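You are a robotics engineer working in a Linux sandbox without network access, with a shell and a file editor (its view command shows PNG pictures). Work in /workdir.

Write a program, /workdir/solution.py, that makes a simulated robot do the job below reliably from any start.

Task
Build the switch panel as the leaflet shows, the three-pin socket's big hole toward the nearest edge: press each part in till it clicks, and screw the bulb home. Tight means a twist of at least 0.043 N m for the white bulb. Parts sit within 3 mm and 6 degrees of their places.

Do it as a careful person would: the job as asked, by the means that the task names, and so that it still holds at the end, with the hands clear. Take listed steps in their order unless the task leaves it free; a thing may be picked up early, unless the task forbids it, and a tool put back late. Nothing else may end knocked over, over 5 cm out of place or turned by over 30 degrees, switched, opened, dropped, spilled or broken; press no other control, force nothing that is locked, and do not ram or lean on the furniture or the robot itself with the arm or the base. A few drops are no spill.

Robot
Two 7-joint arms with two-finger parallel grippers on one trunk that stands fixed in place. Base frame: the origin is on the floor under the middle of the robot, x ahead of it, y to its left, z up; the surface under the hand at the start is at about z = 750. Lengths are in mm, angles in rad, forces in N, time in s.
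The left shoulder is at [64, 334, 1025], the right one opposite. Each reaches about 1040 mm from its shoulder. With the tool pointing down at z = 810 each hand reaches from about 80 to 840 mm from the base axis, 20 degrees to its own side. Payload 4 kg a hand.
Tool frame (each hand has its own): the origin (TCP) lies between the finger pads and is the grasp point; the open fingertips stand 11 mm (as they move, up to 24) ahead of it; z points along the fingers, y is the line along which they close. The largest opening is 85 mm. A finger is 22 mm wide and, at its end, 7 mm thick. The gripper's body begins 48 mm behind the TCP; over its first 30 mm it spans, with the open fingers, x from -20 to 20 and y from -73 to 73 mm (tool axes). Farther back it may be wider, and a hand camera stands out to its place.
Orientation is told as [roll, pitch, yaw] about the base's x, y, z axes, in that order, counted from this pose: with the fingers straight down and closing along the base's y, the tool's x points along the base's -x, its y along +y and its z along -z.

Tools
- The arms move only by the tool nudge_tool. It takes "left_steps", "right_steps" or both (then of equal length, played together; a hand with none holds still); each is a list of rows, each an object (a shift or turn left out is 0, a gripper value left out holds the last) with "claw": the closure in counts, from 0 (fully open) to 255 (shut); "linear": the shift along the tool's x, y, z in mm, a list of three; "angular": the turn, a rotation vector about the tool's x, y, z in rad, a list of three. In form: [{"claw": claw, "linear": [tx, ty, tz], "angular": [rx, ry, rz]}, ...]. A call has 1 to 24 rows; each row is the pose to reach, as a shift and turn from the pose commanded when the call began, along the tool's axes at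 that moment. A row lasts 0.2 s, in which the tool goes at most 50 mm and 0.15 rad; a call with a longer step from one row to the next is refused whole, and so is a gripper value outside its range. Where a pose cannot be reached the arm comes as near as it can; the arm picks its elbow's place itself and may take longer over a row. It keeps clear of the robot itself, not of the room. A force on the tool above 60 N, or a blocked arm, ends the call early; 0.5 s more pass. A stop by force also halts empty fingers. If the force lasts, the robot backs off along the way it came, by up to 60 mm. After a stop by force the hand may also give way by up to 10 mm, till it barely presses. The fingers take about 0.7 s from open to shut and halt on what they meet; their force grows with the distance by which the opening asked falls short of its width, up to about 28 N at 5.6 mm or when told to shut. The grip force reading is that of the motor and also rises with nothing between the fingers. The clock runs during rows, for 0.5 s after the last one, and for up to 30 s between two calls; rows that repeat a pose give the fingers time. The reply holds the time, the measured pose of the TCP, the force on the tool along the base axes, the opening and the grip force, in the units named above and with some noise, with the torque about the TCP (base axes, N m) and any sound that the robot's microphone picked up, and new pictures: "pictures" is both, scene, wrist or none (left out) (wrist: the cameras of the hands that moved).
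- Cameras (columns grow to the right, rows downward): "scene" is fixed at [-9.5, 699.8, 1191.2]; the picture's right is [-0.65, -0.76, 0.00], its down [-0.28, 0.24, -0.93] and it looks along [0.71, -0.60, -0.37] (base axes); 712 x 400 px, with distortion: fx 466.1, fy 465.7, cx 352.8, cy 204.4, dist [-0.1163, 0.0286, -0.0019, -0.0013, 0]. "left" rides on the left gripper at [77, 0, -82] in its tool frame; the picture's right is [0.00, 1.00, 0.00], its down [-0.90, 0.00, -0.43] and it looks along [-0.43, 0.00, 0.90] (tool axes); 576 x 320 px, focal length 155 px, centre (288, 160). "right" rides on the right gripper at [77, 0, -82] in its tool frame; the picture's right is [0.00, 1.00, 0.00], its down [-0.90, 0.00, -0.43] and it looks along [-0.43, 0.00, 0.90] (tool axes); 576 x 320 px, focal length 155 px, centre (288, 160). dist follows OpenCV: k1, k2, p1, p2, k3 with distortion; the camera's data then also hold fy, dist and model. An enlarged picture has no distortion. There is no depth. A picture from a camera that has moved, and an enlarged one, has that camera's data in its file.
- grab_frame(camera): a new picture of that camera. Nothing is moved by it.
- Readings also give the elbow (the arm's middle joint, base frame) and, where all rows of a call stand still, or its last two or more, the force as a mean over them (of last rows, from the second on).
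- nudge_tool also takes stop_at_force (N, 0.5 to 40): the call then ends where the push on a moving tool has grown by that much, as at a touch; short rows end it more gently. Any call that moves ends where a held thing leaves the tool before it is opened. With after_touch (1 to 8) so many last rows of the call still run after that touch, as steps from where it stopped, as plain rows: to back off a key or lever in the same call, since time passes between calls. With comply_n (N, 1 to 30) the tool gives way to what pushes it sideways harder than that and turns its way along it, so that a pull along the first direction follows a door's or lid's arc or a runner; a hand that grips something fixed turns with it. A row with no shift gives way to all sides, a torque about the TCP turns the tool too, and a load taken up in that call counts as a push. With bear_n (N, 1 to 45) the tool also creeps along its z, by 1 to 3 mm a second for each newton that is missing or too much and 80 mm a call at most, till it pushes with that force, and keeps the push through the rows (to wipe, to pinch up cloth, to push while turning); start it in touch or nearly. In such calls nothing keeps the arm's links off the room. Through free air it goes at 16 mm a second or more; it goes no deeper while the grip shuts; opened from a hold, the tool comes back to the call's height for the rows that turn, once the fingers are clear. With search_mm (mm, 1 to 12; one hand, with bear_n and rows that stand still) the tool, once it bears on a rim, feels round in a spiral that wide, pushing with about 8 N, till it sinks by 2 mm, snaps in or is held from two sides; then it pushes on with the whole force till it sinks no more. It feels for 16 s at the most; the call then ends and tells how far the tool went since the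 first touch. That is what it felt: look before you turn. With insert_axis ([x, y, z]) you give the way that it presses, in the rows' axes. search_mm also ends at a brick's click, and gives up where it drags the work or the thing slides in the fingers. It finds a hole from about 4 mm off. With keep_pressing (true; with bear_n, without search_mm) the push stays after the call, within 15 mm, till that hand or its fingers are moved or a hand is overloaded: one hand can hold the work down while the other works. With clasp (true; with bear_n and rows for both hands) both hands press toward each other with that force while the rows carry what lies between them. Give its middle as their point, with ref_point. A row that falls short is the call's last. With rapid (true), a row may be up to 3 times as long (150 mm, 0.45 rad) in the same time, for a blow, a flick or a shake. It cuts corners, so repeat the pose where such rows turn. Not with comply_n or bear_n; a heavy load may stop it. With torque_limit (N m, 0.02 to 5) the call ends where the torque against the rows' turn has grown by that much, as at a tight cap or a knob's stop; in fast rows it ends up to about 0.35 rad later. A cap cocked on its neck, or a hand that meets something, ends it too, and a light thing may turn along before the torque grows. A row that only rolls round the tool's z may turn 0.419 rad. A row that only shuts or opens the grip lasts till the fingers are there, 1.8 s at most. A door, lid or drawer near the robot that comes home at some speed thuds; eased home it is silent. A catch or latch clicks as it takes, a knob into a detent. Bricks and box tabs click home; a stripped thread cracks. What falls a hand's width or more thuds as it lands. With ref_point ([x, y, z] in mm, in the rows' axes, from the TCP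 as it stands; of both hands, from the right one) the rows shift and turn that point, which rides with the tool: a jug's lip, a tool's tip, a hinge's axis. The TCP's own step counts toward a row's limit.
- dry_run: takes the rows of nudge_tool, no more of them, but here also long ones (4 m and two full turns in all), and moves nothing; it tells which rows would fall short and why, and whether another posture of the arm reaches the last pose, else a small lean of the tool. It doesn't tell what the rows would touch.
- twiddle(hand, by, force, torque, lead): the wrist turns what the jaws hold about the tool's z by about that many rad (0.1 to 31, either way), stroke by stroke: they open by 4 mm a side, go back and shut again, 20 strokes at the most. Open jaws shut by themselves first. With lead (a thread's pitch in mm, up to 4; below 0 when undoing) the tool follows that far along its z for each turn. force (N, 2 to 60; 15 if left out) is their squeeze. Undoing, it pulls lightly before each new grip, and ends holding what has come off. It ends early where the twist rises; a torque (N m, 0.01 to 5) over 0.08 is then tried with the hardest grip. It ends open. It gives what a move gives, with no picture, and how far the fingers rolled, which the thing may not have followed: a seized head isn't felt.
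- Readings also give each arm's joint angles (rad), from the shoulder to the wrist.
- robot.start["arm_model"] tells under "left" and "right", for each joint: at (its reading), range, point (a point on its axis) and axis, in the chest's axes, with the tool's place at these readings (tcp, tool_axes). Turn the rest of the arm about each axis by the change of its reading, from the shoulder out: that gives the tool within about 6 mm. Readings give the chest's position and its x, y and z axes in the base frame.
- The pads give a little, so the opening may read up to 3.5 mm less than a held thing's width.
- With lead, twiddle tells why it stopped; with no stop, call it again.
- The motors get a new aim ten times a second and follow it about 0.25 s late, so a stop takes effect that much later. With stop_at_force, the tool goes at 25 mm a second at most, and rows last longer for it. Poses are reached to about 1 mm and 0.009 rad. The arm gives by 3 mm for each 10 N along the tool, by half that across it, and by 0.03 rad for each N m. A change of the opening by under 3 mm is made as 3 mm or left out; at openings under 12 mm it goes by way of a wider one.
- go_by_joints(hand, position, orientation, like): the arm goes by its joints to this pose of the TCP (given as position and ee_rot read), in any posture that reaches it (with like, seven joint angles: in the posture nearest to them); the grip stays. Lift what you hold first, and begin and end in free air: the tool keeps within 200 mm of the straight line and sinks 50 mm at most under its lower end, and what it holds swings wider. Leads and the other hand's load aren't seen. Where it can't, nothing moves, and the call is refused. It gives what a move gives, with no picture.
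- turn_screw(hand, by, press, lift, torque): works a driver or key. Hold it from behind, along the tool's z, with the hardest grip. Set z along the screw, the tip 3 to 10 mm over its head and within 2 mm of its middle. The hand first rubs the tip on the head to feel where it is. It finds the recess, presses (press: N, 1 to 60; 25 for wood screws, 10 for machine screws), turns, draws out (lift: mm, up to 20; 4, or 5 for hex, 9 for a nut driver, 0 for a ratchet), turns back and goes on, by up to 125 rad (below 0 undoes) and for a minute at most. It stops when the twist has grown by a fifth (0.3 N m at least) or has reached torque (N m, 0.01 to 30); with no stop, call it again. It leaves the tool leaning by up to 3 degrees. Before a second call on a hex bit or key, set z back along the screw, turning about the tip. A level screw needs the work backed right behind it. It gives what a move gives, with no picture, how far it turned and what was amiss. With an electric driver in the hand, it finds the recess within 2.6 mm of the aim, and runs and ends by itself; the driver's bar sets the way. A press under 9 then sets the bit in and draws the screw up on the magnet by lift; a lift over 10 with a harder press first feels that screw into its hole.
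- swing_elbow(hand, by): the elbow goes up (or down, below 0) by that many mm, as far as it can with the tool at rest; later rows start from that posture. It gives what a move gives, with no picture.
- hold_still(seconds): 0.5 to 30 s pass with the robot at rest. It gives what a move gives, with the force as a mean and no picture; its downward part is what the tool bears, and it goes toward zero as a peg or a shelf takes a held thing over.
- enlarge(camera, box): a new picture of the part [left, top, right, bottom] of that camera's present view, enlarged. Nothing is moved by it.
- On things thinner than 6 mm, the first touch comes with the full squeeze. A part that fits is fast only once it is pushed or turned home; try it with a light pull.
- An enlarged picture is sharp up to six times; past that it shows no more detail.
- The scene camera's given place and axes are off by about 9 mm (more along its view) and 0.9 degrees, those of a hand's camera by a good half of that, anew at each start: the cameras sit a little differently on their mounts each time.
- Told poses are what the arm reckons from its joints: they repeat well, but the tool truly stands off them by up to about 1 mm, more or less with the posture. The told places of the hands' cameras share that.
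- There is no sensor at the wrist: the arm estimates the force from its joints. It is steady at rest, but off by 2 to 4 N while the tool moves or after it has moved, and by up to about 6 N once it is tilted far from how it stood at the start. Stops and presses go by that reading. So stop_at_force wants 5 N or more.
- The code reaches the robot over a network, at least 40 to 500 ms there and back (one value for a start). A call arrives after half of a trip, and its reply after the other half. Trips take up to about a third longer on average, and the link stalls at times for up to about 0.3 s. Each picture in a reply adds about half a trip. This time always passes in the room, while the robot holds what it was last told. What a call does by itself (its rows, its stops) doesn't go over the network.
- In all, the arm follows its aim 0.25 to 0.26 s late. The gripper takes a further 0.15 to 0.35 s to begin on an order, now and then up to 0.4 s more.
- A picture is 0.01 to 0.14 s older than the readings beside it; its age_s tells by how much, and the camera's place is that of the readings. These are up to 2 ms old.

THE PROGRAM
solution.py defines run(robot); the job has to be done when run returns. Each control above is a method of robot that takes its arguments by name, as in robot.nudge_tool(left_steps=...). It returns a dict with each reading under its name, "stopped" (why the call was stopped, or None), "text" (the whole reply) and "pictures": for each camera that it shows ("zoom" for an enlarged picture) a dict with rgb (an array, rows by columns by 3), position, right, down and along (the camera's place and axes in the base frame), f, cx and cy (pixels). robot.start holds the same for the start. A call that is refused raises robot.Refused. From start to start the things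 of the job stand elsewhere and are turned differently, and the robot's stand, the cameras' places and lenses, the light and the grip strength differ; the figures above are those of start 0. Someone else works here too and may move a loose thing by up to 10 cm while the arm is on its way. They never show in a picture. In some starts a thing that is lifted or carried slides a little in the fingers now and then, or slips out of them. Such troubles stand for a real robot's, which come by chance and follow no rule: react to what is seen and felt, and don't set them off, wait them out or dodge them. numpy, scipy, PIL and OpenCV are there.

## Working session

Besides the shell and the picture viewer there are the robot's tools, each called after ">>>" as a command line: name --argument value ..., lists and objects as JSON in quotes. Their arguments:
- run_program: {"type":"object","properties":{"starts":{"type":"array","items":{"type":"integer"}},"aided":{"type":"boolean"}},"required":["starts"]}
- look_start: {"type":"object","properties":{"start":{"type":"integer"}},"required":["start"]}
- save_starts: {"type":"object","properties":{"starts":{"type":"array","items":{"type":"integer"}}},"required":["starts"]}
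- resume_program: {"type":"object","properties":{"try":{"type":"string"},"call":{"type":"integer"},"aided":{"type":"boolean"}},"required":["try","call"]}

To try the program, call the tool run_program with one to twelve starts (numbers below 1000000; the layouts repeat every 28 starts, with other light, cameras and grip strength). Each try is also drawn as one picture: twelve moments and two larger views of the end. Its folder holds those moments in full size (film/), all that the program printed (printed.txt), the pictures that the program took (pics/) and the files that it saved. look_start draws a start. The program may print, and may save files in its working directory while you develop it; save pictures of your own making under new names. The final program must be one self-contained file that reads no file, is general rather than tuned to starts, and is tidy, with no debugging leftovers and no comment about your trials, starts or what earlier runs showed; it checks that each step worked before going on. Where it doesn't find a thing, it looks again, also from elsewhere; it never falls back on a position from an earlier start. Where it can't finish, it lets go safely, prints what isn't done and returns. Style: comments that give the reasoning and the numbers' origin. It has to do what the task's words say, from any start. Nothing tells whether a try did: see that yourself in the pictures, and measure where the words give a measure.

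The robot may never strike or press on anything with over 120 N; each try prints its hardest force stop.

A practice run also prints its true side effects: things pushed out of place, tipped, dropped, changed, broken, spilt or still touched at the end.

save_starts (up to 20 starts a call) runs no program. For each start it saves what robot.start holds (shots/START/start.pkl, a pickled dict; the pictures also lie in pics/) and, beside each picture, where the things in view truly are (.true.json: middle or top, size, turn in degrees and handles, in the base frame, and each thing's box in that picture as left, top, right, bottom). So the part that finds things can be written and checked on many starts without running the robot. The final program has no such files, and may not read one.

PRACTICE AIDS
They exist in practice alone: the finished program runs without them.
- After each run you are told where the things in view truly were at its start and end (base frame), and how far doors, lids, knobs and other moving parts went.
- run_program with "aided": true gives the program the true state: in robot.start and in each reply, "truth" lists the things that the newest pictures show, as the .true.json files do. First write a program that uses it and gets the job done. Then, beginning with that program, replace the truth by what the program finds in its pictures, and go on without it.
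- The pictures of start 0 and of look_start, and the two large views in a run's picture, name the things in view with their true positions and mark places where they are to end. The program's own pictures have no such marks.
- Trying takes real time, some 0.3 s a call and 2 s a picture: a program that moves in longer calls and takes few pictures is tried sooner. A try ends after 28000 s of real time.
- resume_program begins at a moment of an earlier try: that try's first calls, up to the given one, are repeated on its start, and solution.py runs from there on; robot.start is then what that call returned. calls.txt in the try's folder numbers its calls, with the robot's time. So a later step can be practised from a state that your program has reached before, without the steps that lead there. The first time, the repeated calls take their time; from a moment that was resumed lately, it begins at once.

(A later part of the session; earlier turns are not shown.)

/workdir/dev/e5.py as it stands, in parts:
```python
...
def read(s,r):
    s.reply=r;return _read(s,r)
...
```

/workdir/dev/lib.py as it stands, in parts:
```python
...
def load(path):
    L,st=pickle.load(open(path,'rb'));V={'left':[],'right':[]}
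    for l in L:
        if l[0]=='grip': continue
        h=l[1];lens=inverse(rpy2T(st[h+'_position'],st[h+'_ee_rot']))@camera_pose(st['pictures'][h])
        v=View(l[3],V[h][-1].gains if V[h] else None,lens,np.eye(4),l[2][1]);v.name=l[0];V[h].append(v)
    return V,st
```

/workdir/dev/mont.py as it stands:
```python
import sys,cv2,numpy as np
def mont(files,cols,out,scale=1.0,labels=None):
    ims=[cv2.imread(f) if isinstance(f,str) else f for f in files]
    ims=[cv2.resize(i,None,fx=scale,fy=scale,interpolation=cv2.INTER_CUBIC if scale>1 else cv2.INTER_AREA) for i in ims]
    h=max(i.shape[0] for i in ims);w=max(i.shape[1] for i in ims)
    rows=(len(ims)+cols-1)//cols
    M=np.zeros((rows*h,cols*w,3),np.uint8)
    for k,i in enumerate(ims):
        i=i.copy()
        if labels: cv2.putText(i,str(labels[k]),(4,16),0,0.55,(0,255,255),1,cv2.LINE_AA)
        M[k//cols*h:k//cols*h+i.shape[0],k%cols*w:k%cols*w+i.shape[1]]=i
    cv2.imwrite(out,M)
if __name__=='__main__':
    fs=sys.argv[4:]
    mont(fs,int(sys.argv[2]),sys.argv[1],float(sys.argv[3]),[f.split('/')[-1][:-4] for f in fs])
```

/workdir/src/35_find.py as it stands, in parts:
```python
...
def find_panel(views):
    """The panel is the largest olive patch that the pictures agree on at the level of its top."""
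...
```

>>> run_program --starts '[14,15,16,17,18,20,21,22,23,24,25,26]' --aided true

```text
start 14: the program ran to its end; ended at 73 s after 47 calls; force stops 0; side effects: none; picture: runs/013_start14/film.png
truly, at the start (base frame, mm): switch panel box middle [648.0, 60.0, 777.0], turned -90.0 degrees; white switch middle [468.0, 143.0, 762.0], turned 98.0 degrees; white switch middle [387.0, 156.0, 762.0], turned -42.0 degrees; white switch middle [503.0, 249.0, 762.0], turned -14.0 degrees; white switch middle [751.0, 310.0, 762.0], turned -79.0 degrees; white switch middle [514.0, 470.0, 762.0], turned 91.0 degrees; white switch middle [772.0, 507.0, 762.0], turned 137.0 degrees; porcelain fuse middle [774.0, 222.0, 762.0], turned 180.0 degrees; porcelain fuse middle [641.0, 444.0, 762.0], turned 24.0 degrees; porcelain fuse middle [578.0, 358.0, 762.0], turned -50.0 degrees; red indicator middle [540.0, -222.0, 762.0], turned 87.0 degrees; two-pin socket middle [491.0, -68.0, 762.0], turned -44.0 degrees; three-pin socket middle [452.0, -275.0, 762.0], turned -123.0 degrees; fan regulator middle [385.0, -173.0, 767.0], turned -20.0 degrees; batten holder middle [560.0, -310.0, 772.0], turned 29.0 degrees; blue knob middle [778.0, 26.0, 758.0], turned 113.0 degrees
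truly, at the end (base frame, mm): switch panel box middle [648.0, 60.0, 777.0], turned -90.0 degrees; white switch middle [468.0, 143.0, 762.0], turned 98.0 degrees; white switch middle [387.0, 156.0, 762.0], turned -42.0 degrees; white switch middle [503.0, 249.0, 762.0], turned -14.0 degrees; white switch middle [751.0, 310.0, 762.0], turned -79.0 degrees; white switch middle [514.0, 470.0, 762.0], turned 91.0 degrees; white switch middle [772.0, 507.0, 762.0], turned 137.0 degrees; porcelain fuse middle [774.0, 222.0, 762.0], turned 180.0 degrees; porcelain fuse middle [641.0, 444.0, 762.0], turned 24.0 degrees; porcelain fuse middle [578.0, 358.0, 762.0], turned -50.0 degrees; red indicator middle [540.0, -222.0, 762.0], turned 87.0 degrees; two-pin socket middle [491.0, -68.0, 762.0], turned -44.0 degrees; three-pin socket middle [452.0, -275.0, 762.0], turned -123.0 degrees; fan regulator middle [385.0, -173.0, 767.0], turned -20.0 degrees; batten holder middle [560.0, -310.0, 772.0], turned 29.0 degrees; blue knob middle [778.0, 26.0, 758.0], turned 113.0 degrees
[ 0.28 -0.64 -0.86 -0.6  -0.02 -0.11 -0.07 -0.06  0.69  0.48  0.25 -0.17] 73.2

start 15: the program ran to its end; ended at 71 s after 47 calls; force stops 0; side effects: none; picture: runs/013_start15/film.png
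truly, at the start (base frame, mm): switch panel box middle [598.0, 10.0, 777.0], turned -90.0 degrees; white switch middle [402.0, -13.0, 762.0], turned -4.0 degrees; white switch middle [407.0, 345.0, 762.0], turned -10.0 degrees; white switch middle [759.0, 433.0, 762.0], turned -98.0 degrees; white switch middle [745.0, 218.0, 762.0], turned 161.0 degrees; white switch middle [686.0, 309.0, 762.0], turned 1.0 degrees; white switch middle [444.0, 66.0, 762.0], turned 55.0 degrees; porcelain fuse middle [510.0, 310.0, 762.0], turned 166.0 degrees; porcelain fuse middle [597.0, 275.0, 762.0], turned -113.0 degrees; porcelain fuse middle [747.0, 45.0, 762.0], turned 143.0 degrees; red indicator middle [599.0, -410.0, 762.0], turned 145.0 degrees; two-pin socket middle [585.0, -334.0, 762.0], turned -167.0 degrees; three-pin socket middle [501.0, -337.0, 762.0], turned -31.0 degrees; fan regulator middle [587.0, -255.0, 767.0], turned 73.0 degrees; batten holder middle [312.0, -64.0, 772.0], turned -142.0 degrees; blue knob middle [310.0, -302.0, 758.0], turned 169.0 degrees
truly, at the end (base frame, mm): switch panel box middle [598.0, 10.0, 777.0], turned -90.0 degrees; white switch middle [402.0, -13.0, 762.0], turned -4.0 degrees; white switch middle [407.0, 345.0, 762.0], turned -10.0 degrees; white switch middle [759.0, 433.0, 762.0], turned -98.0 degrees; white switch middle [745.0, 218.0, 762.0], turned 161.0 degrees; white switch middle [686.0, 309.0, 762.0], turned 1.0 degrees; white switch middle [444.0, 66.0, 762.0], turned 55.0 degrees; porcelain fuse middle [510.0, 310.0, 762.0], turned 166.0 degrees; porcelain fuse middle [597.0, 275.0, 762.0], turned -113.0 degrees; porcelain fuse middle [747.0, 45.0, 762.0], turned 143.0 degrees; red indicator middle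 [599.0, -410.0, 762.0], turned 145.0 degrees; two-pin socket middle [585.0, -334.0, 762.0], turned -167.0 degrees; three-pin socket middle [501.0, -337.0, 762.0], turned -31.0 degrees; fan regulator middle [587.0, -255.0, 767.0], turned 73.0 degrees; batten holder middle [312.0, -64.0, 772.0], turned -142.0 degrees; blue knob middle [310.0, -302.0, 758.0], turned 169.0 degrees
[-0.01  0.41  0.38  0.19  0.07 -0.6  -0.57 -0.3   0.24 -0.13 -0.09 -0.5 ] 71.0

start 16: the program ran to its end; ended at 68 s after 47 calls; force stops 0; side effects: none; picture: runs/013_start16/film.png
truly, at the start (base frame, mm): switch panel box middle [505.0, 76.0, 777.0], turned -172.0 degrees; white switch middle [572.0, 237.0, 762.0], turned -120.0 degrees; white switch middle [538.0, 464.0, 762.0], turned -107.0 degrees; white switch middle [304.0, 316.0, 762.0], turned -146.0 degrees; white switch middle [739.0, 156.0, 762.0], turned -155.0 degrees; white switch middle [758.0, 430.0, 762.0], turned -121.0 degrees; white switch middle [794.0, 278.0, 762.0], turned -111.0 degrees; porcelain fuse middle [383.0, 236.0, 762.0], turned 102.0 degrees; porcelain fuse middle [668.0, 264.0, 762.0], turned 84.0 degrees; porcelain fuse middle [609.0, 387.0, 762.0], turned -149.0 degrees; red indicator middle [609.0, -172.0, 762.0], turned 85.0 degrees; two-pin socket middle [332.0, -263.0, 762.0], turned 91.0 degrees; three-pin socket middle [530.0, -127.0, 762.0], turned 21.0 degrees; fan regulator middle [415.0, -116.0, 767.0], turned -166.0 degrees; batten holder middle [603.0, -414.0, 772.0], turned 12.0 degrees; blue knob middle [687.0, -91.0, 758.0], turned -51.0 degrees
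truly, at the end (base frame, mm): switch panel box middle [505.0, 76.0, 777.0], turned -172.0 degrees; white switch middle [572.0, 237.0, 762.0], turned -120.0 degrees; white switch middle [538.0, 464.0, 762.0], turned -107.0 degrees; white switch middle [304.0, 316.0, 762.0], turned -146.0 degrees; white switch middle [739.0, 156.0, 762.0], turned -155.0 degrees; white switch middle [758.0, 430.0, 762.0], turned -121.0 degrees; white switch middle [794.0, 278.0, 762.0], turned -111.0 degrees; porcelain fuse middle [383.0, 236.0, 762.0], turned 102.0 degrees; porcelain fuse middle [668.0, 264.0, 762.0], turned 84.0 degrees; porcelain fuse middle [609.0, 387.0, 762.0], turned -149.0 degrees; red indicator middle [609.0, -172.0, 762.0], turned 85.0 degrees; two-pin socket middle [332.0, -263.0, 762.0], turned 91.0 degrees; three-pin socket middle [530.0, -127.0, 762.0], turned 21.0 degrees; fan regulator middle [415.0, -116.0, 767.0], turned -166.0 degrees; batten holder middle [603.0, -414.0, 772.0], turned 12.0 degrees; blue knob middle [687.0, -91.0, 758.0], turned -51.0 degrees
[-0.01  0.41  0.4   0.18 -0.02 -0.11 -0.07 -0.05  0.19 -0.08  0.04 -0.3 ] 67.6

start 17: the program ran to its end; ended at 93 s after 47 calls; force stops 0; side effects: none; picture: runs/013_start17/film.png
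truly, at the start (base frame, mm): switch panel box middle [598.0, -40.0, 777.0], turned -90.0 degrees; white switch middle [435.0, 125.0, 762.0], turned -57.0 degrees; white switch middle [723.0, 211.0, 762.0], turned 171.0 degrees; white switch middle [735.0, 310.0, 762.0], turned -132.0 degrees; white switch middle [554.0, 306.0, 762.0], turned 48.0 degrees; white switch middle [584.0, 219.0, 762.0], turned -127.0 degrees; white switch middle [476.0, 266.0, 762.0], turned 10.0 degrees; porcelain fuse middle [729.0, 95.0, 762.0], turned 22.0 degrees; porcelain fuse middle [835.0, 232.0, 762.0], turned 13.0 degrees; porcelain fuse middle [359.0, 245.0, 762.0], turned -1.0 degrees; red indicator middle [357.0, -93.0, 762.0], turned 19.0 degrees; two-pin socket middle [781.0, -424.0, 762.0], turned -37.0 degrees; three-pin socket middle [431.0, -294.0, 762.0], turned -46.0 degrees; fan regulator middle [560.0, -263.0, 767.0], turned -84.0 degrees; batten holder middle [612.0, -353.0, 772.0], turned -15.0 degrees; blue knob middle [569.0, -459.0, 758.0], turned -157.0 degrees
truly, at the end (base frame, mm): switch panel box middle [598.0, -40.0, 777.0], turned -90.0 degrees; white switch middle [435.0, 125.0, 762.0], turned -57.0 degrees; white switch middle [723.0, 211.0, 762.0], turned 171.0 degrees; white switch middle [735.0, 310.0, 762.0], turned -132.0 degrees; white switch middle [554.0, 306.0, 762.0], turned 48.0 degrees; white switch middle [584.0, 219.0, 762.0], turned -127.0 degrees; white switch middle [476.0, 266.0, 762.0], turned 10.0 degrees; porcelain fuse middle [729.0, 95.0, 762.0], turned 22.0 degrees; porcelain fuse middle [835.0, 232.0, 762.0], turned 13.0 degrees; porcelain fuse middle [359.0, 245.0, 762.0], turned -1.0 degrees; red indicator middle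 [357.0, -93.0, 762.0], turned 19.0 degrees; two-pin socket middle [781.0, -424.0, 762.0], turned -37.0 degrees; three-pin socket middle [431.0, -294.0, 762.0], turned -46.0 degrees; fan regulator middle [560.0, -263.0, 767.0], turned -84.0 degrees; batten holder middle [612.0, -353.0, 772.0], turned -15.0 degrees; blue knob middle [569.0, -459.0, 758.0], turned -157.0 degrees
[ 0.02  0.12  0.09  0.06 -0.02 -0.11 -0.08 -0.06  0.01 -0.37  0.17 -0.18] 93.1

start 18: the program ran to its end; ended at 48 s after 37 calls; force stops 0; side effects: none; picture: runs/013_start18/film.png
truly, at the start (base frame, mm): switch panel box middle [648.0, -40.0, 777.0], turned -90.0 degrees; white switch middle [480.0, 91.0, 762.0], turned -42.0 degrees; white switch middle [744.0, 290.0, 762.0], turned -161.0 degrees; white switch middle [757.0, 396.0, 762.0], turned -15.0 degrees; white switch middle [461.0, 10.0, 762.0], turned -57.0 degrees; white switch middle [627.0, 188.0, 762.0], turned -147.0 degrees; white switch middle [557.0, 278.0, 762.0], turned -147.0 degrees; porcelain fuse middle [764.0, 186.0, 762.0], turned 145.0 degrees; porcelain fuse middle [620.0, 408.0, 762.0], turned -1.0 degrees; porcelain fuse middle [442.0, 201.0, 762.0], turned -142.0 degrees; red indicator middle [558.0, -267.0, 762.0], turned 5.0 degrees; two-pin socket middle [392.0, -262.0, 762.0], turned 116.0 degrees; three-pin socket middle [638.0, -328.0, 762.0], turned -108.0 degrees; fan regulator middle [432.0, -85.0, 767.0], turned -1.0 degrees; batten holder middle [384.0, -375.0, 772.0], turned 1.0 degrees; blue knob middle [542.0, -372.0, 758.0], turned -100.0 degrees
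truly, at the end (base frame, mm): switch panel box middle [648.0, -40.0, 777.0], turned -90.0 degrees; white switch middle [480.0, 91.0, 762.0], turned -42.0 degrees; white switch middle [744.0, 290.0, 762.0], turned -161.0 degrees; white switch middle [757.0, 396.0, 762.0], turned -15.0 degrees; white switch middle [461.0, 10.0, 762.0], turned -57.0 degrees; white switch middle [627.0, 188.0, 762.0], turned -147.0 degrees; white switch middle [557.0, 278.0, 762.0], turned -147.0 degrees; porcelain fuse middle [764.0, 186.0, 762.0], turned 145.0 degrees; porcelain fuse middle [620.0, 408.0, 762.0], turned -1.0 degrees; porcelain fuse middle [442.0, 201.0, 762.0], turned -142.0 degrees; red indicator middle [558.0, -267.0, 762.0], turned 5.0 degrees; two-pin socket middle [392.0, -262.0, 762.0], turned 116.0 degrees; three-pin socket middle [638.0, -328.0, 762.0], turned -108.0 degrees; fan regulator middle [432.0, -85.0, 767.0], turned -1.0 degrees; batten holder middle [384.0, -375.0, 772.0], turned 1.0 degrees; blue knob middle [542.0, -372.0, 758.0], turned -100.0 degrees
NO PANEL
[ 0.03 -0.02 -0.06  0.01  0.02 -0.49 -0.49 -0.23] 47.6

start 20: the program ran to its end; ended at 71 s after 47 calls; force stops 0; side effects: none; picture: runs/013_start20/film.png
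truly, at the start (base frame, mm): switch panel box middle [648.0, 10.0, 777.0], turned -90.0 degrees; white switch middle [689.0, 426.0, 762.0], turned -150.0 degrees; white switch middle [413.0, 346.0, 762.0], turned -70.0 degrees; white switch middle [558.0, 323.0, 762.0], turned -16.0 degrees; white switch middle [485.0, 250.0, 762.0], turned 170.0 degrees; white switch middle [751.0, 270.0, 762.0], turned 145.0 degrees; white switch middle [582.0, 239.0, 762.0], turned 77.0 degrees; porcelain fuse middle [389.0, 176.0, 762.0], turned 97.0 degrees; porcelain fuse middle [660.0, 311.0, 762.0], turned -168.0 degrees; porcelain fuse middle [488.0, 429.0, 762.0], turned -122.0 degrees; red indicator middle [782.0, -22.0, 762.0], turned -17.0 degrees; two-pin socket middle [444.0, -150.0, 762.0], turned 96.0 degrees; three-pin socket middle [916.0, -278.0, 762.0], turned -35.0 degrees; fan regulator middle [482.0, 45.0, 767.0], turned -105.0 degrees; batten holder middle [595.0, -273.0, 772.0], turned -15.0 degrees; blue knob middle [480.0, -202.0, 758.0], turned -70.0 degrees
truly, at the end (base frame, mm): switch panel box middle [648.0, 10.0, 777.0], turned -90.0 degrees; white switch middle [689.0, 426.0, 762.0], turned -150.0 degrees; white switch middle [413.0, 346.0, 762.0], turned -70.0 degrees; white switch middle [558.0, 323.0, 762.0], turned -16.0 degrees; white switch middle [485.0, 250.0, 762.0], turned 170.0 degrees; white switch middle [751.0, 270.0, 762.0], turned 145.0 degrees; white switch middle [582.0, 239.0, 762.0], turned 77.0 degrees; porcelain fuse middle [389.0, 176.0, 762.0], turned 97.0 degrees; porcelain fuse middle [660.0, 311.0, 762.0], turned -168.0 degrees; porcelain fuse middle [488.0, 429.0, 762.0], turned -122.0 degrees; red indicator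 middle [782.0, -22.0, 762.0], turned -17.0 degrees; two-pin socket middle [444.0, -150.0, 762.0], turned 96.0 degrees; three-pin socket middle [916.0, -278.0, 762.0], turned -35.0 degrees; fan regulator middle [482.0, 45.0, 767.0], turned -105.0 degrees; batten holder middle [595.0, -273.0, 772.0], turned -15.0 degrees; blue knob middle [480.0, -202.0, 758.0], turned -70.0 degrees
[ 0.01  0.21  0.2   0.1   0.01 -0.37 -0.35 -0.16  0.07 -0.29 -0.01 -0.42] 71.3

start 21: the program ran to its end; ended at 70 s after 47 calls; force stops 0; side effects: none; picture: runs/013_start21/film.png
truly, at the start (base frame, mm): switch panel box middle [598.0, 10.0, 777.0], turned -90.0 degrees; white switch middle [416.0, -52.0, 762.0], turned -34.0 degrees; white switch middle [735.0, 104.0, 762.0], turned -30.0 degrees; white switch middle [604.0, 332.0, 762.0], turned -112.0 degrees; white switch middle [703.0, 386.0, 762.0], turned 65.0 degrees; white switch middle [550.0, 251.0, 762.0], turned -30.0 degrees; white switch middle [641.0, 257.0, 762.0], turned 32.0 degrees; porcelain fuse middle [717.0, 251.0, 762.0], turned -178.0 degrees; porcelain fuse middle [404.0, 161.0, 762.0], turned -124.0 degrees; porcelain fuse middle [319.0, 256.0, 762.0], turned -81.0 degrees; red indicator middle [732.0, -113.0, 762.0], turned 19.0 degrees; two-pin socket middle [561.0, -378.0, 762.0], turned 99.0 degrees; three-pin socket middle [863.0, -261.0, 762.0], turned 146.0 degrees; fan regulator middle [482.0, -379.0, 767.0], turned -105.0 degrees; batten holder middle [316.0, -241.0, 772.0], turned 42.0 degrees; blue knob middle [518.0, -293.0, 758.0], turned -10.0 degrees
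truly, at the end (base frame, mm): switch panel box middle [598.0, 10.0, 777.0], turned -90.0 degrees; white switch middle [416.0, -52.0, 762.0], turned -34.0 degrees; white switch middle [735.0, 104.0, 762.0], turned -30.0 degrees; white switch middle [604.0, 332.0, 762.0], turned -112.0 degrees; white switch middle [703.0, 386.0, 762.0], turned 65.0 degrees; white switch middle [550.0, 251.0, 762.0], turned -30.0 degrees; white switch middle [641.0, 257.0, 762.0], turned 32.0 degrees; porcelain fuse middle [717.0, 251.0, 762.0], turned -178.0 degrees; porcelain fuse middle [404.0, 161.0, 762.0], turned -124.0 degrees; porcelain fuse middle [319.0, 256.0, 762.0], turned -81.0 degrees; red indicator middle [732.0, -113.0, 762.0], turned 19.0 degrees; two-pin socket middle [561.0, -378.0, 762.0], turned 99.0 degrees; three-pin socket middle [863.0, -261.0, 762.0], turned 146.0 degrees; fan regulator middle [482.0, -379.0, 767.0], turned -105.0 degrees; batten holder middle [316.0, -241.0, 772.0], turned 42.0 degrees; blue knob middle [518.0, -293.0, 758.0], turned -10.0 degrees
[ 0.02  0.12  0.08  0.06  0.   -0.32 -0.33 -0.15 -0.01 -0.37 -0.01 -0.4 ] 70.2

start 22: the program ran to its end; ended at 82 s after 47 calls; force stops 0; side effects: none; picture: runs/013_start22/film.png
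truly, at the start (base frame, mm): switch panel box middle [566.0, 91.0, 777.0], turned -90.0 degrees; white switch middle [744.0, 376.0, 762.0], turned -31.0 degrees; white switch middle [407.0, 379.0, 762.0], turned -125.0 degrees; white switch middle [503.0, 467.0, 762.0], turned -28.0 degrees; white switch middle [709.0, 106.0, 762.0], turned 100.0 degrees; white switch middle [383.0, 31.0, 762.0], turned -124.0 degrees; white switch middle [640.0, 472.0, 762.0], turned -114.0 degrees; porcelain fuse middle [665.0, 388.0, 762.0], turned 50.0 degrees; porcelain fuse middle [829.0, 372.0, 762.0], turned -132.0 degrees; porcelain fuse middle [296.0, 204.0, 762.0], turned 28.0 degrees; red indicator middle [421.0, -195.0, 762.0], turned -70.0 degrees; two-pin socket middle [368.0, -278.0, 762.0], turned -154.0 degrees; three-pin socket middle [538.0, -351.0, 762.0], turned 91.0 degrees; fan regulator middle [615.0, -233.0, 767.0], turned 163.0 degrees; batten holder middle [661.0, -376.0, 772.0], turned -17.0 degrees; blue knob middle [317.0, -197.0, 758.0], turned -95.0 degrees
truly, at the end (base frame, mm): switch panel box middle [566.0, 91.0, 777.0], turned -90.0 degrees; white switch middle [744.0, 376.0, 762.0], turned -31.0 degrees; white switch middle [407.0, 379.0, 762.0], turned -125.0 degrees; white switch middle [503.0, 467.0, 762.0], turned -28.0 degrees; white switch middle [709.0, 106.0, 762.0], turned 100.0 degrees; white switch middle [383.0, 31.0, 762.0], turned -124.0 degrees; white switch middle [640.0, 472.0, 762.0], turned -114.0 degrees; porcelain fuse middle [665.0, 388.0, 762.0], turned 50.0 degrees; porcelain fuse middle [829.0, 372.0, 762.0], turned -132.0 degrees; porcelain fuse middle [296.0, 204.0, 762.0], turned 28.0 degrees; red indicator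 middle [421.0, -195.0, 762.0], turned -70.0 degrees; two-pin socket middle [368.0, -278.0, 762.0], turned -154.0 degrees; three-pin socket middle [538.0, -351.0, 762.0], turned 91.0 degrees; fan regulator middle [615.0, -233.0, 767.0], turned 163.0 degrees; batten holder middle [661.0, -376.0, 772.0], turned -17.0 degrees; blue knob middle [317.0, -197.0, 758.0], turned -95.0 degrees
[ 0.02  0.11  0.08  0.06  0.01 -0.35 -0.33 -0.16 -0.04 -0.35 -0.04 -0.47] 82.3

start 23: the program ran to its end; ended at 76 s after 47 calls; force stops 0; side effects: none; picture: runs/013_start23/film.png
truly, at the start (base frame, mm): switch panel box middle [598.0, 60.0, 777.0], turned -90.0 degrees; white switch middle [377.0, 158.0, 762.0], turned 5.0 degrees; white switch middle [399.0, 359.0, 762.0], turned 160.0 degrees; white switch middle [745.0, 373.0, 762.0], turned 3.0 degrees; white switch middle [743.0, -9.0, 762.0], turned 146.0 degrees; white switch middle [486.0, 505.0, 762.0], turned 106.0 degrees; white switch middle [445.0, 115.0, 762.0], turned 176.0 degrees; porcelain fuse middle [732.0, 134.0, 762.0], turned 20.0 degrees; porcelain fuse middle [616.0, 302.0, 762.0], turned -66.0 degrees; porcelain fuse middle [555.0, 400.0, 762.0], turned -100.0 degrees; red indicator middle [624.0, -168.0, 762.0], turned 17.0 degrees; two-pin socket middle [463.0, -184.0, 762.0], turned -119.0 degrees; three-pin socket middle [501.0, -362.0, 762.0], turned 116.0 degrees; fan regulator middle [446.0, 2.0, 767.0], turned -71.0 degrees; batten holder middle [614.0, -367.0, 772.0], turned -173.0 degrees; blue knob middle [533.0, -288.0, 758.0], turned 106.0 degrees
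truly, at the end (base frame, mm): switch panel box middle [598.0, 60.0, 777.0], turned -90.0 degrees; white switch middle [377.0, 158.0, 762.0], turned 5.0 degrees; white switch middle [399.0, 359.0, 762.0], turned 160.0 degrees; white switch middle [745.0, 373.0, 762.0], turned 3.0 degrees; white switch middle [743.0, -9.0, 762.0], turned 146.0 degrees; white switch middle [486.0, 505.0, 762.0], turned 106.0 degrees; white switch middle [445.0, 115.0, 762.0], turned 176.0 degrees; porcelain fuse middle [732.0, 134.0, 762.0], turned 20.0 degrees; porcelain fuse middle [616.0, 302.0, 762.0], turned -66.0 degrees; porcelain fuse middle [555.0, 400.0, 762.0], turned -100.0 degrees; red indicator middle [624.0, -168.0, 762.0], turned 17.0 degrees; two-pin socket middle [463.0, -184.0, 762.0], turned -119.0 degrees; three-pin socket middle [501.0, -362.0, 762.0], turned 116.0 degrees; fan regulator middle [446.0, 2.0, 767.0], turned -71.0 degrees; batten holder middle [614.0, -367.0, 772.0], turned -173.0 degrees; blue knob middle [533.0, -288.0, 758.0], turned 106.0 degrees
[-0.01  0.35  0.33  0.16  0.01 -0.37 -0.38 -0.18  0.16 -0.17 -0.01 -0.42] 76.3

start 24: the program ran to its end; ended at 74 s after 47 calls; force stops 0; side effects: none; picture: runs/013_start24/film.png
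truly, at the start (base frame, mm): switch panel box middle [648.0, -40.0, 777.0], turned -90.0 degrees; white switch middle [684.0, 193.0, 762.0], turned -178.0 degrees; white switch middle [479.0, -7.0, 762.0], turned -82.0 degrees; white switch middle [856.0, 258.0, 762.0], turned -7.0 degrees; white switch middle [638.0, 182.0, 762.0], turned -6.0 degrees; white switch middle [486.0, 158.0, 762.0], turned 167.0 degrees; white switch middle [715.0, 322.0, 762.0], turned 145.0 degrees; porcelain fuse middle [753.0, 190.0, 762.0], turned -36.0 degrees; porcelain fuse middle [416.0, 357.0, 762.0], turned 53.0 degrees; porcelain fuse middle [606.0, 383.0, 762.0], turned 138.0 degrees; red indicator middle [573.0, -440.0, 762.0], turned 115.0 degrees; two-pin socket middle [436.0, -153.0, 762.0], turned -35.0 degrees; three-pin socket middle [501.0, -303.0, 762.0], turned -74.0 degrees; fan regulator middle [833.0, -373.0, 767.0], turned 71.0 degrees; batten holder middle [652.0, -279.0, 772.0], turned -92.0 degrees; blue knob middle [714.0, -468.0, 758.0], turned -68.0 degrees
truly, at the end (base frame, mm): switch panel box middle [648.0, -40.0, 777.0], turned -90.0 degrees; white switch middle [684.0, 193.0, 762.0], turned -178.0 degrees; white switch middle [479.0, -7.0, 762.0], turned -82.0 degrees; white switch middle [856.0, 258.0, 762.0], turned -7.0 degrees; white switch middle [638.0, 182.0, 762.0], turned -6.0 degrees; white switch middle [486.0, 158.0, 762.0], turned 167.0 degrees; white switch middle [715.0, 322.0, 762.0], turned 145.0 degrees; porcelain fuse middle [753.0, 190.0, 762.0], turned -36.0 degrees; porcelain fuse middle [416.0, 357.0, 762.0], turned 53.0 degrees; porcelain fuse middle [606.0, 383.0, 762.0], turned 138.0 degrees; red indicator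 middle [573.0, -440.0, 762.0], turned 115.0 degrees; two-pin socket middle [436.0, -153.0, 762.0], turned -35.0 degrees; three-pin socket middle [501.0, -303.0, 762.0], turned -74.0 degrees; fan regulator middle [833.0, -373.0, 767.0], turned 71.0 degrees; batten holder middle [652.0, -279.0, 772.0], turned -92.0 degrees; blue knob middle [714.0, -468.0, 758.0], turned -68.0 degrees
[ 0.02  0.04 -0.    0.03 -0.02 -0.07 -0.03 -0.04 -0.1  -0.5   0.28 -0.12] 74.2

start 25: the program ran to its end; ended at 72 s after 47 calls; force stops 0; side effects: none; picture: runs/013_start25/film.png
truly, at the start (base frame, mm): switch panel box middle [557.0, 94.0, 777.0], turned -18.0 degrees; white switch middle [527.0, 316.0, 762.0], turned -90.0 degrees; white switch middle [695.0, 461.0, 762.0], turned -115.0 degrees; white switch middle [433.0, 429.0, 762.0], turned -15.0 degrees; white switch middle [682.0, 309.0, 762.0], turned 162.0 degrees; white switch middle [830.0, 493.0, 762.0], turned -19.0 degrees; white switch middle [500.0, 514.0, 762.0], turned 25.0 degrees; porcelain fuse middle [850.0, 331.0, 762.0], turned -73.0 degrees; porcelain fuse middle [674.0, 377.0, 762.0], turned 85.0 degrees; porcelain fuse middle [377.0, 291.0, 762.0], turned 2.0 degrees; red indicator middle [607.0, -97.0, 764.0], turned -75.0 degrees; two-pin socket middle [533.0, -202.0, 762.0], turned 15.0 degrees; three-pin socket middle [464.0, -104.0, 762.0], turned -135.0 degrees; fan regulator middle [443.0, -244.0, 767.0], turned -105.0 degrees; batten holder middle [832.0, -294.0, 772.0], turned -8.0 degrees; blue knob middle [634.0, -184.0, 758.0], turned 43.0 degrees
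truly, at the end (base frame, mm): switch panel box middle [557.0, 94.0, 777.0], turned -18.0 degrees; white switch middle [527.0, 316.0, 762.0], turned -90.0 degrees; white switch middle [695.0, 461.0, 762.0], turned -115.0 degrees; white switch middle [433.0, 429.0, 762.0], turned -15.0 degrees; white switch middle [682.0, 309.0, 762.0], turned 162.0 degrees; white switch middle [830.0, 493.0, 762.0], turned -19.0 degrees; white switch middle [500.0, 514.0, 762.0], turned 25.0 degrees; porcelain fuse middle [850.0, 331.0, 762.0], turned -73.0 degrees; porcelain fuse middle [674.0, 377.0, 762.0], turned 85.0 degrees; porcelain fuse middle [377.0, 291.0, 762.0], turned 2.0 degrees; red indicator middle [607.0, -97.0, 764.0], turned -75.0 degrees; two-pin socket middle [533.0, -202.0, 762.0], turned 15.0 degrees; three-pin socket middle [464.0, -104.0, 762.0], turned -135.0 degrees; fan regulator middle [443.0, -244.0, 767.0], turned -105.0 degrees; batten holder middle [832.0, -294.0, 772.0], turned -8.0 degrees; blue knob middle [634.0, -184.0, 758.0], turned 43.0 degrees
[-0.03  0.48  0.49  0.23 -0.02 -0.06 -0.03 -0.04  0.22 -0.07  0.16 -0.22] 72.2

start 26: the program ran to its end; ended at 70 s after 47 calls; force stops 0; side effects: none; picture: runs/013_start26/film.png
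truly, at the start (base frame, mm): switch panel box middle [598.0, -90.0, 777.0], turned -90.0 degrees; white switch middle [711.0, 196.0, 762.0], turned -149.0 degrees; white switch middle [543.0, 261.0, 762.0], turned -78.0 degrees; white switch middle [633.0, 164.0, 762.0], turned -105.0 degrees; white switch middle [737.0, 10.0, 762.0], turned -133.0 degrees; white switch middle [372.0, 150.0, 762.0], turned -4.0 degrees; white switch middle [429.0, 56.0, 762.0], turned 128.0 degrees; porcelain fuse middle [453.0, -103.0, 762.0], turned -111.0 degrees; porcelain fuse middle [426.0, -28.0, 762.0], turned -116.0 degrees; porcelain fuse middle [527.0, 157.0, 762.0], turned 85.0 degrees; red indicator middle [395.0, -512.0, 762.0], turned -65.0 degrees; two-pin socket middle [553.0, -320.0, 762.0], turned -116.0 degrees; three-pin socket middle [582.0, -497.0, 762.0], turned 169.0 degrees; fan regulator middle [453.0, -290.0, 767.0], turned 27.0 degrees; batten holder middle [835.0, -455.0, 772.0], turned -68.0 degrees; blue knob middle [483.0, -515.0, 758.0], turned -72.0 degrees
truly, at the end (base frame, mm): switch panel box middle [598.0, -90.0, 777.0], turned -90.0 degrees; white switch middle [711.0, 196.0, 762.0], turned -149.0 degrees; white switch middle [543.0, 261.0, 762.0], turned -78.0 degrees; white switch middle [633.0, 164.0, 762.0], turned -105.0 degrees; white switch middle [737.0, 10.0, 762.0], turned -133.0 degrees; white switch middle [372.0, 150.0, 762.0], turned -4.0 degrees; white switch middle [429.0, 56.0, 762.0], turned 128.0 degrees; porcelain fuse middle [453.0, -103.0, 762.0], turned -111.0 degrees; porcelain fuse middle [426.0, -28.0, 762.0], turned -116.0 degrees; porcelain fuse middle [527.0, 157.0, 762.0], turned 85.0 degrees; red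 indicator middle [395.0, -512.0, 762.0], turned -65.0 degrees; two-pin socket middle [553.0, -320.0, 762.0], turned -116.0 degrees; three-pin socket middle [582.0, -497.0, 762.0], turned 169.0 degrees; fan regulator middle [453.0, -290.0, 767.0], turned 27.0 degrees; batten holder middle [835.0, -455.0, 772.0], turned -68.0 degrees; blue knob middle [483.0, -515.0, 758.0], turned -72.0 degrees
[ 0.04 -0.14 -0.22 -0.04 -0.06  0.19  0.29  0.07 -0.36 -0.75  0.64  0.25] 69.9
```

```bash
cd /workdir && export OMP_NUM_THREADS=1 OPENBLAS_NUM_THREADS=1 && cat > dev/alld.sh <<'E'
cd /workdir; export OMP_NUM_THREADS=1 OPENBLAS_NUM_THREADS=1
(python3 dev/d1.py runs/012_start* runs/011_start{0,7} > /tmp/o1 2>&1 & python3 dev/d1.py runs/013_start* runs/011_start{19,27} > /tmp/o2 2>&1; wait); cat /tmp/o1 /tmp/o2 | sed 's/\[.*\] time.*MISS/MISS/' | grep -v 'MISS \[\] $'
E
bash dev/alld.sh; python3 - <<'E'
exec(open('/workdir/dev/lib.py').read())
V,st=load('runs/013_start18/log.pkl');print(V['left'][0].gains,V['right'][0].gains)
mont([np.clip(v.rgb,0,255).astype('u1')[...,::-1] for v in V['left'][6:]+V['right'][6:]],3,'view/a.png',.8)
E
```

```text
11 MISS [] black plug 0.39
12 MISS [] white switch 0.37
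3 MISS [] black plug 0.44 | batten holder 0.39
5 MISS [] batten holder 0.42
9 MISS [] black plug 0.42
0 MISS [] batten holder 0.45 | two-pin socket 0.41 | black plug 0.39
17 MISS [] black plug 0.36
18 NO PANEL
20 MISS [] black plug 0.44
21 MISS [] batten holder 0.41
24 MISS [] batten holder 0.42
26 MISS [] black plug 0.40
27 MISS [] white switch 0.42
[1.03 1.   0.97] [1.03 1.   0.96]
```

View /workdir/view/a.png

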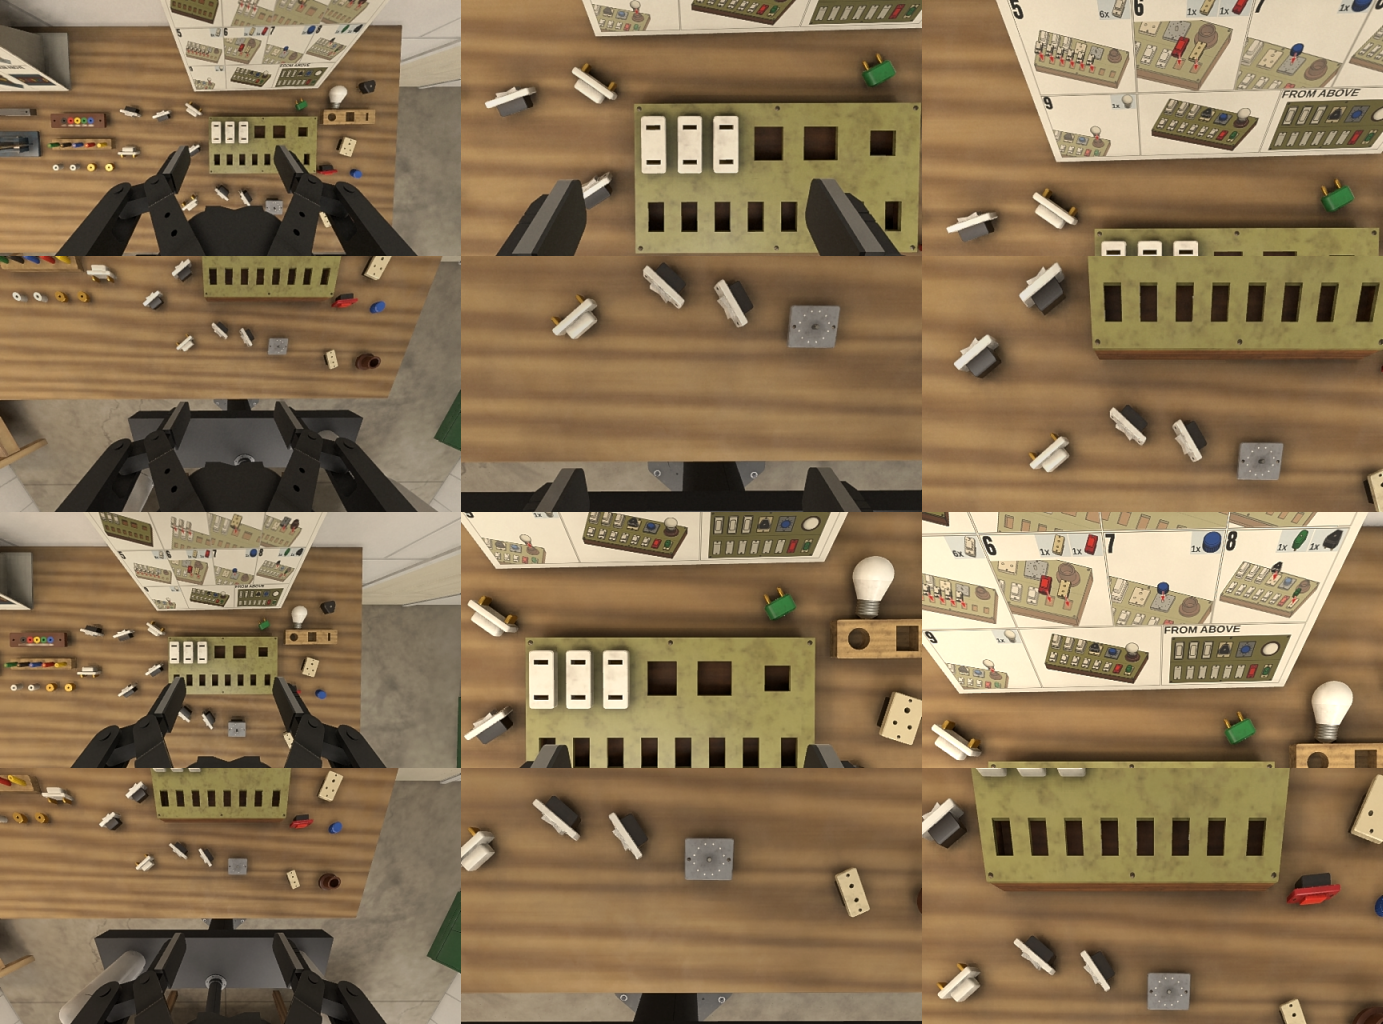

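```bash
cd /workdir && export OMP_NUM_THREADS=1 OPENBLAS_NUM_THREADS=1 && python3 - <<'E'
exec(open('/workdir/dev/lib.py').read())
V,st=load('runs/013_start18/log.pkl');views=V['left']+V['right']
f0=fit
def fit(v,*a,**k):
    r=f0(v,*a,**k);print(views.index(v[0]),a[1][:3,3],r[0][:3,3],r[1]);return r
m0=cv2.minAreaRect
def mar(x): r=m0(x);print(r);return r
cv2.minAreaRect=mar
print(find_panel(views))
E
ls runs/003_start0 view | head -60
```

```text
((634.0, -38.0), (332.0, 180.0), 90.0)
6 [634. -38. 792.] [632.95 -37.23 789.18] 0.12598425196850394
6 [634. -38. 792.] [637.44 -40.4  786.67] 0.3310344827586207
((864.0001220703125, -190.00003051757812), (8.485280990600586, 8.485280990600586), 45.0)
((840.0000610351562, -154.00001525878906), (8.485280990600586, 8.485280990600586), 45.0)
None
runs/003_start0:
calls.txt
film
film.png
printed.txt
solution.py

view:
a.png
a0.png
a19.png
a27.png
a7.png
b.png
f_0_bul.png
f_0_fus.png
f_11_gre.png
f_12_fan.png
f_12_red.png
f_19_blu.png
f_19_red.png
f_1_whi.png
f_27_gre.png
f_3_blu.png
f_4_thr.png
f_5_blu.png
f_5_whi.png
f_6_bul.png
f_6_red.png
f_7_blu.png
f_8_blu.png
f_8_gre.png
f_9_gre.png
h0.png
h1.png
h10.png
h11.png
h12.png
h13.png
h14.png
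h15.png
h16.png
h17.png
h19.png
h2.png
h20.png
h21.png
h22.png
h23.png
h24.png
h25.png
h26.png
h27.png
h3.png
h4.png
h5.png
h6.png
h7.png
h8.png
h9.png
```

```bash
cd /workdir && export OMP_NUM_THREADS=1 OPENBLAS_NUM_THREADS=1 && (python3 dev/p1.py -v 0 1 2 3 4 5 6 7 8 9 10 11 12 13 > /tmp/o1 2>&1 & python3 dev/p1.py -v 14 15 16 17 19 20 21 22 23 24 25 26 27 > /tmp/o2 2>&1; wait); cat /tmp/o1 /tmp/o2 | grep -v 's  [0-9]*$'
```

```text
    4 three-pin socket src reach 12 ok 0 best room -38.2216796875 29v seat ok 50 0.0
4 4s **FAIL three-pin socket[ 847. -375.] 22
    12 red indicator src reach 6 ok 0 best room -12.4876708984375 0 seat ok 162 0.0
12 5s **FAIL red indicator[ 706. -463.] 24
    17 fuse src reach 16 ok 0 best room -14.3177490234375 30 seat ok 116 0.0
17 5s **FAIL fuse[828. 231.] 26
    20 three-pin socket src reach 8 ok 0 best room -40.783935546875 40v seat ok 38 0.0
20 5s **FAIL three-pin socket[ 916. -280.] 27
    21 green plug src reach 0 ok 0 best room -99.0 90v seat ok 328 0.0
21 5s **FAIL green plug[ 822. -346.] 24
    23 green plug src reach 4 ok 0 best room -99.0 90v seat ok 332 0.0
23 4s **FAIL green plug[ 848. -199.] 24
    25 green plug src reach 16 ok 0 best room -6.79638671875 19v seat ok 198 0.0
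25 6s **FAIL green plug[791. -87.] 27
```

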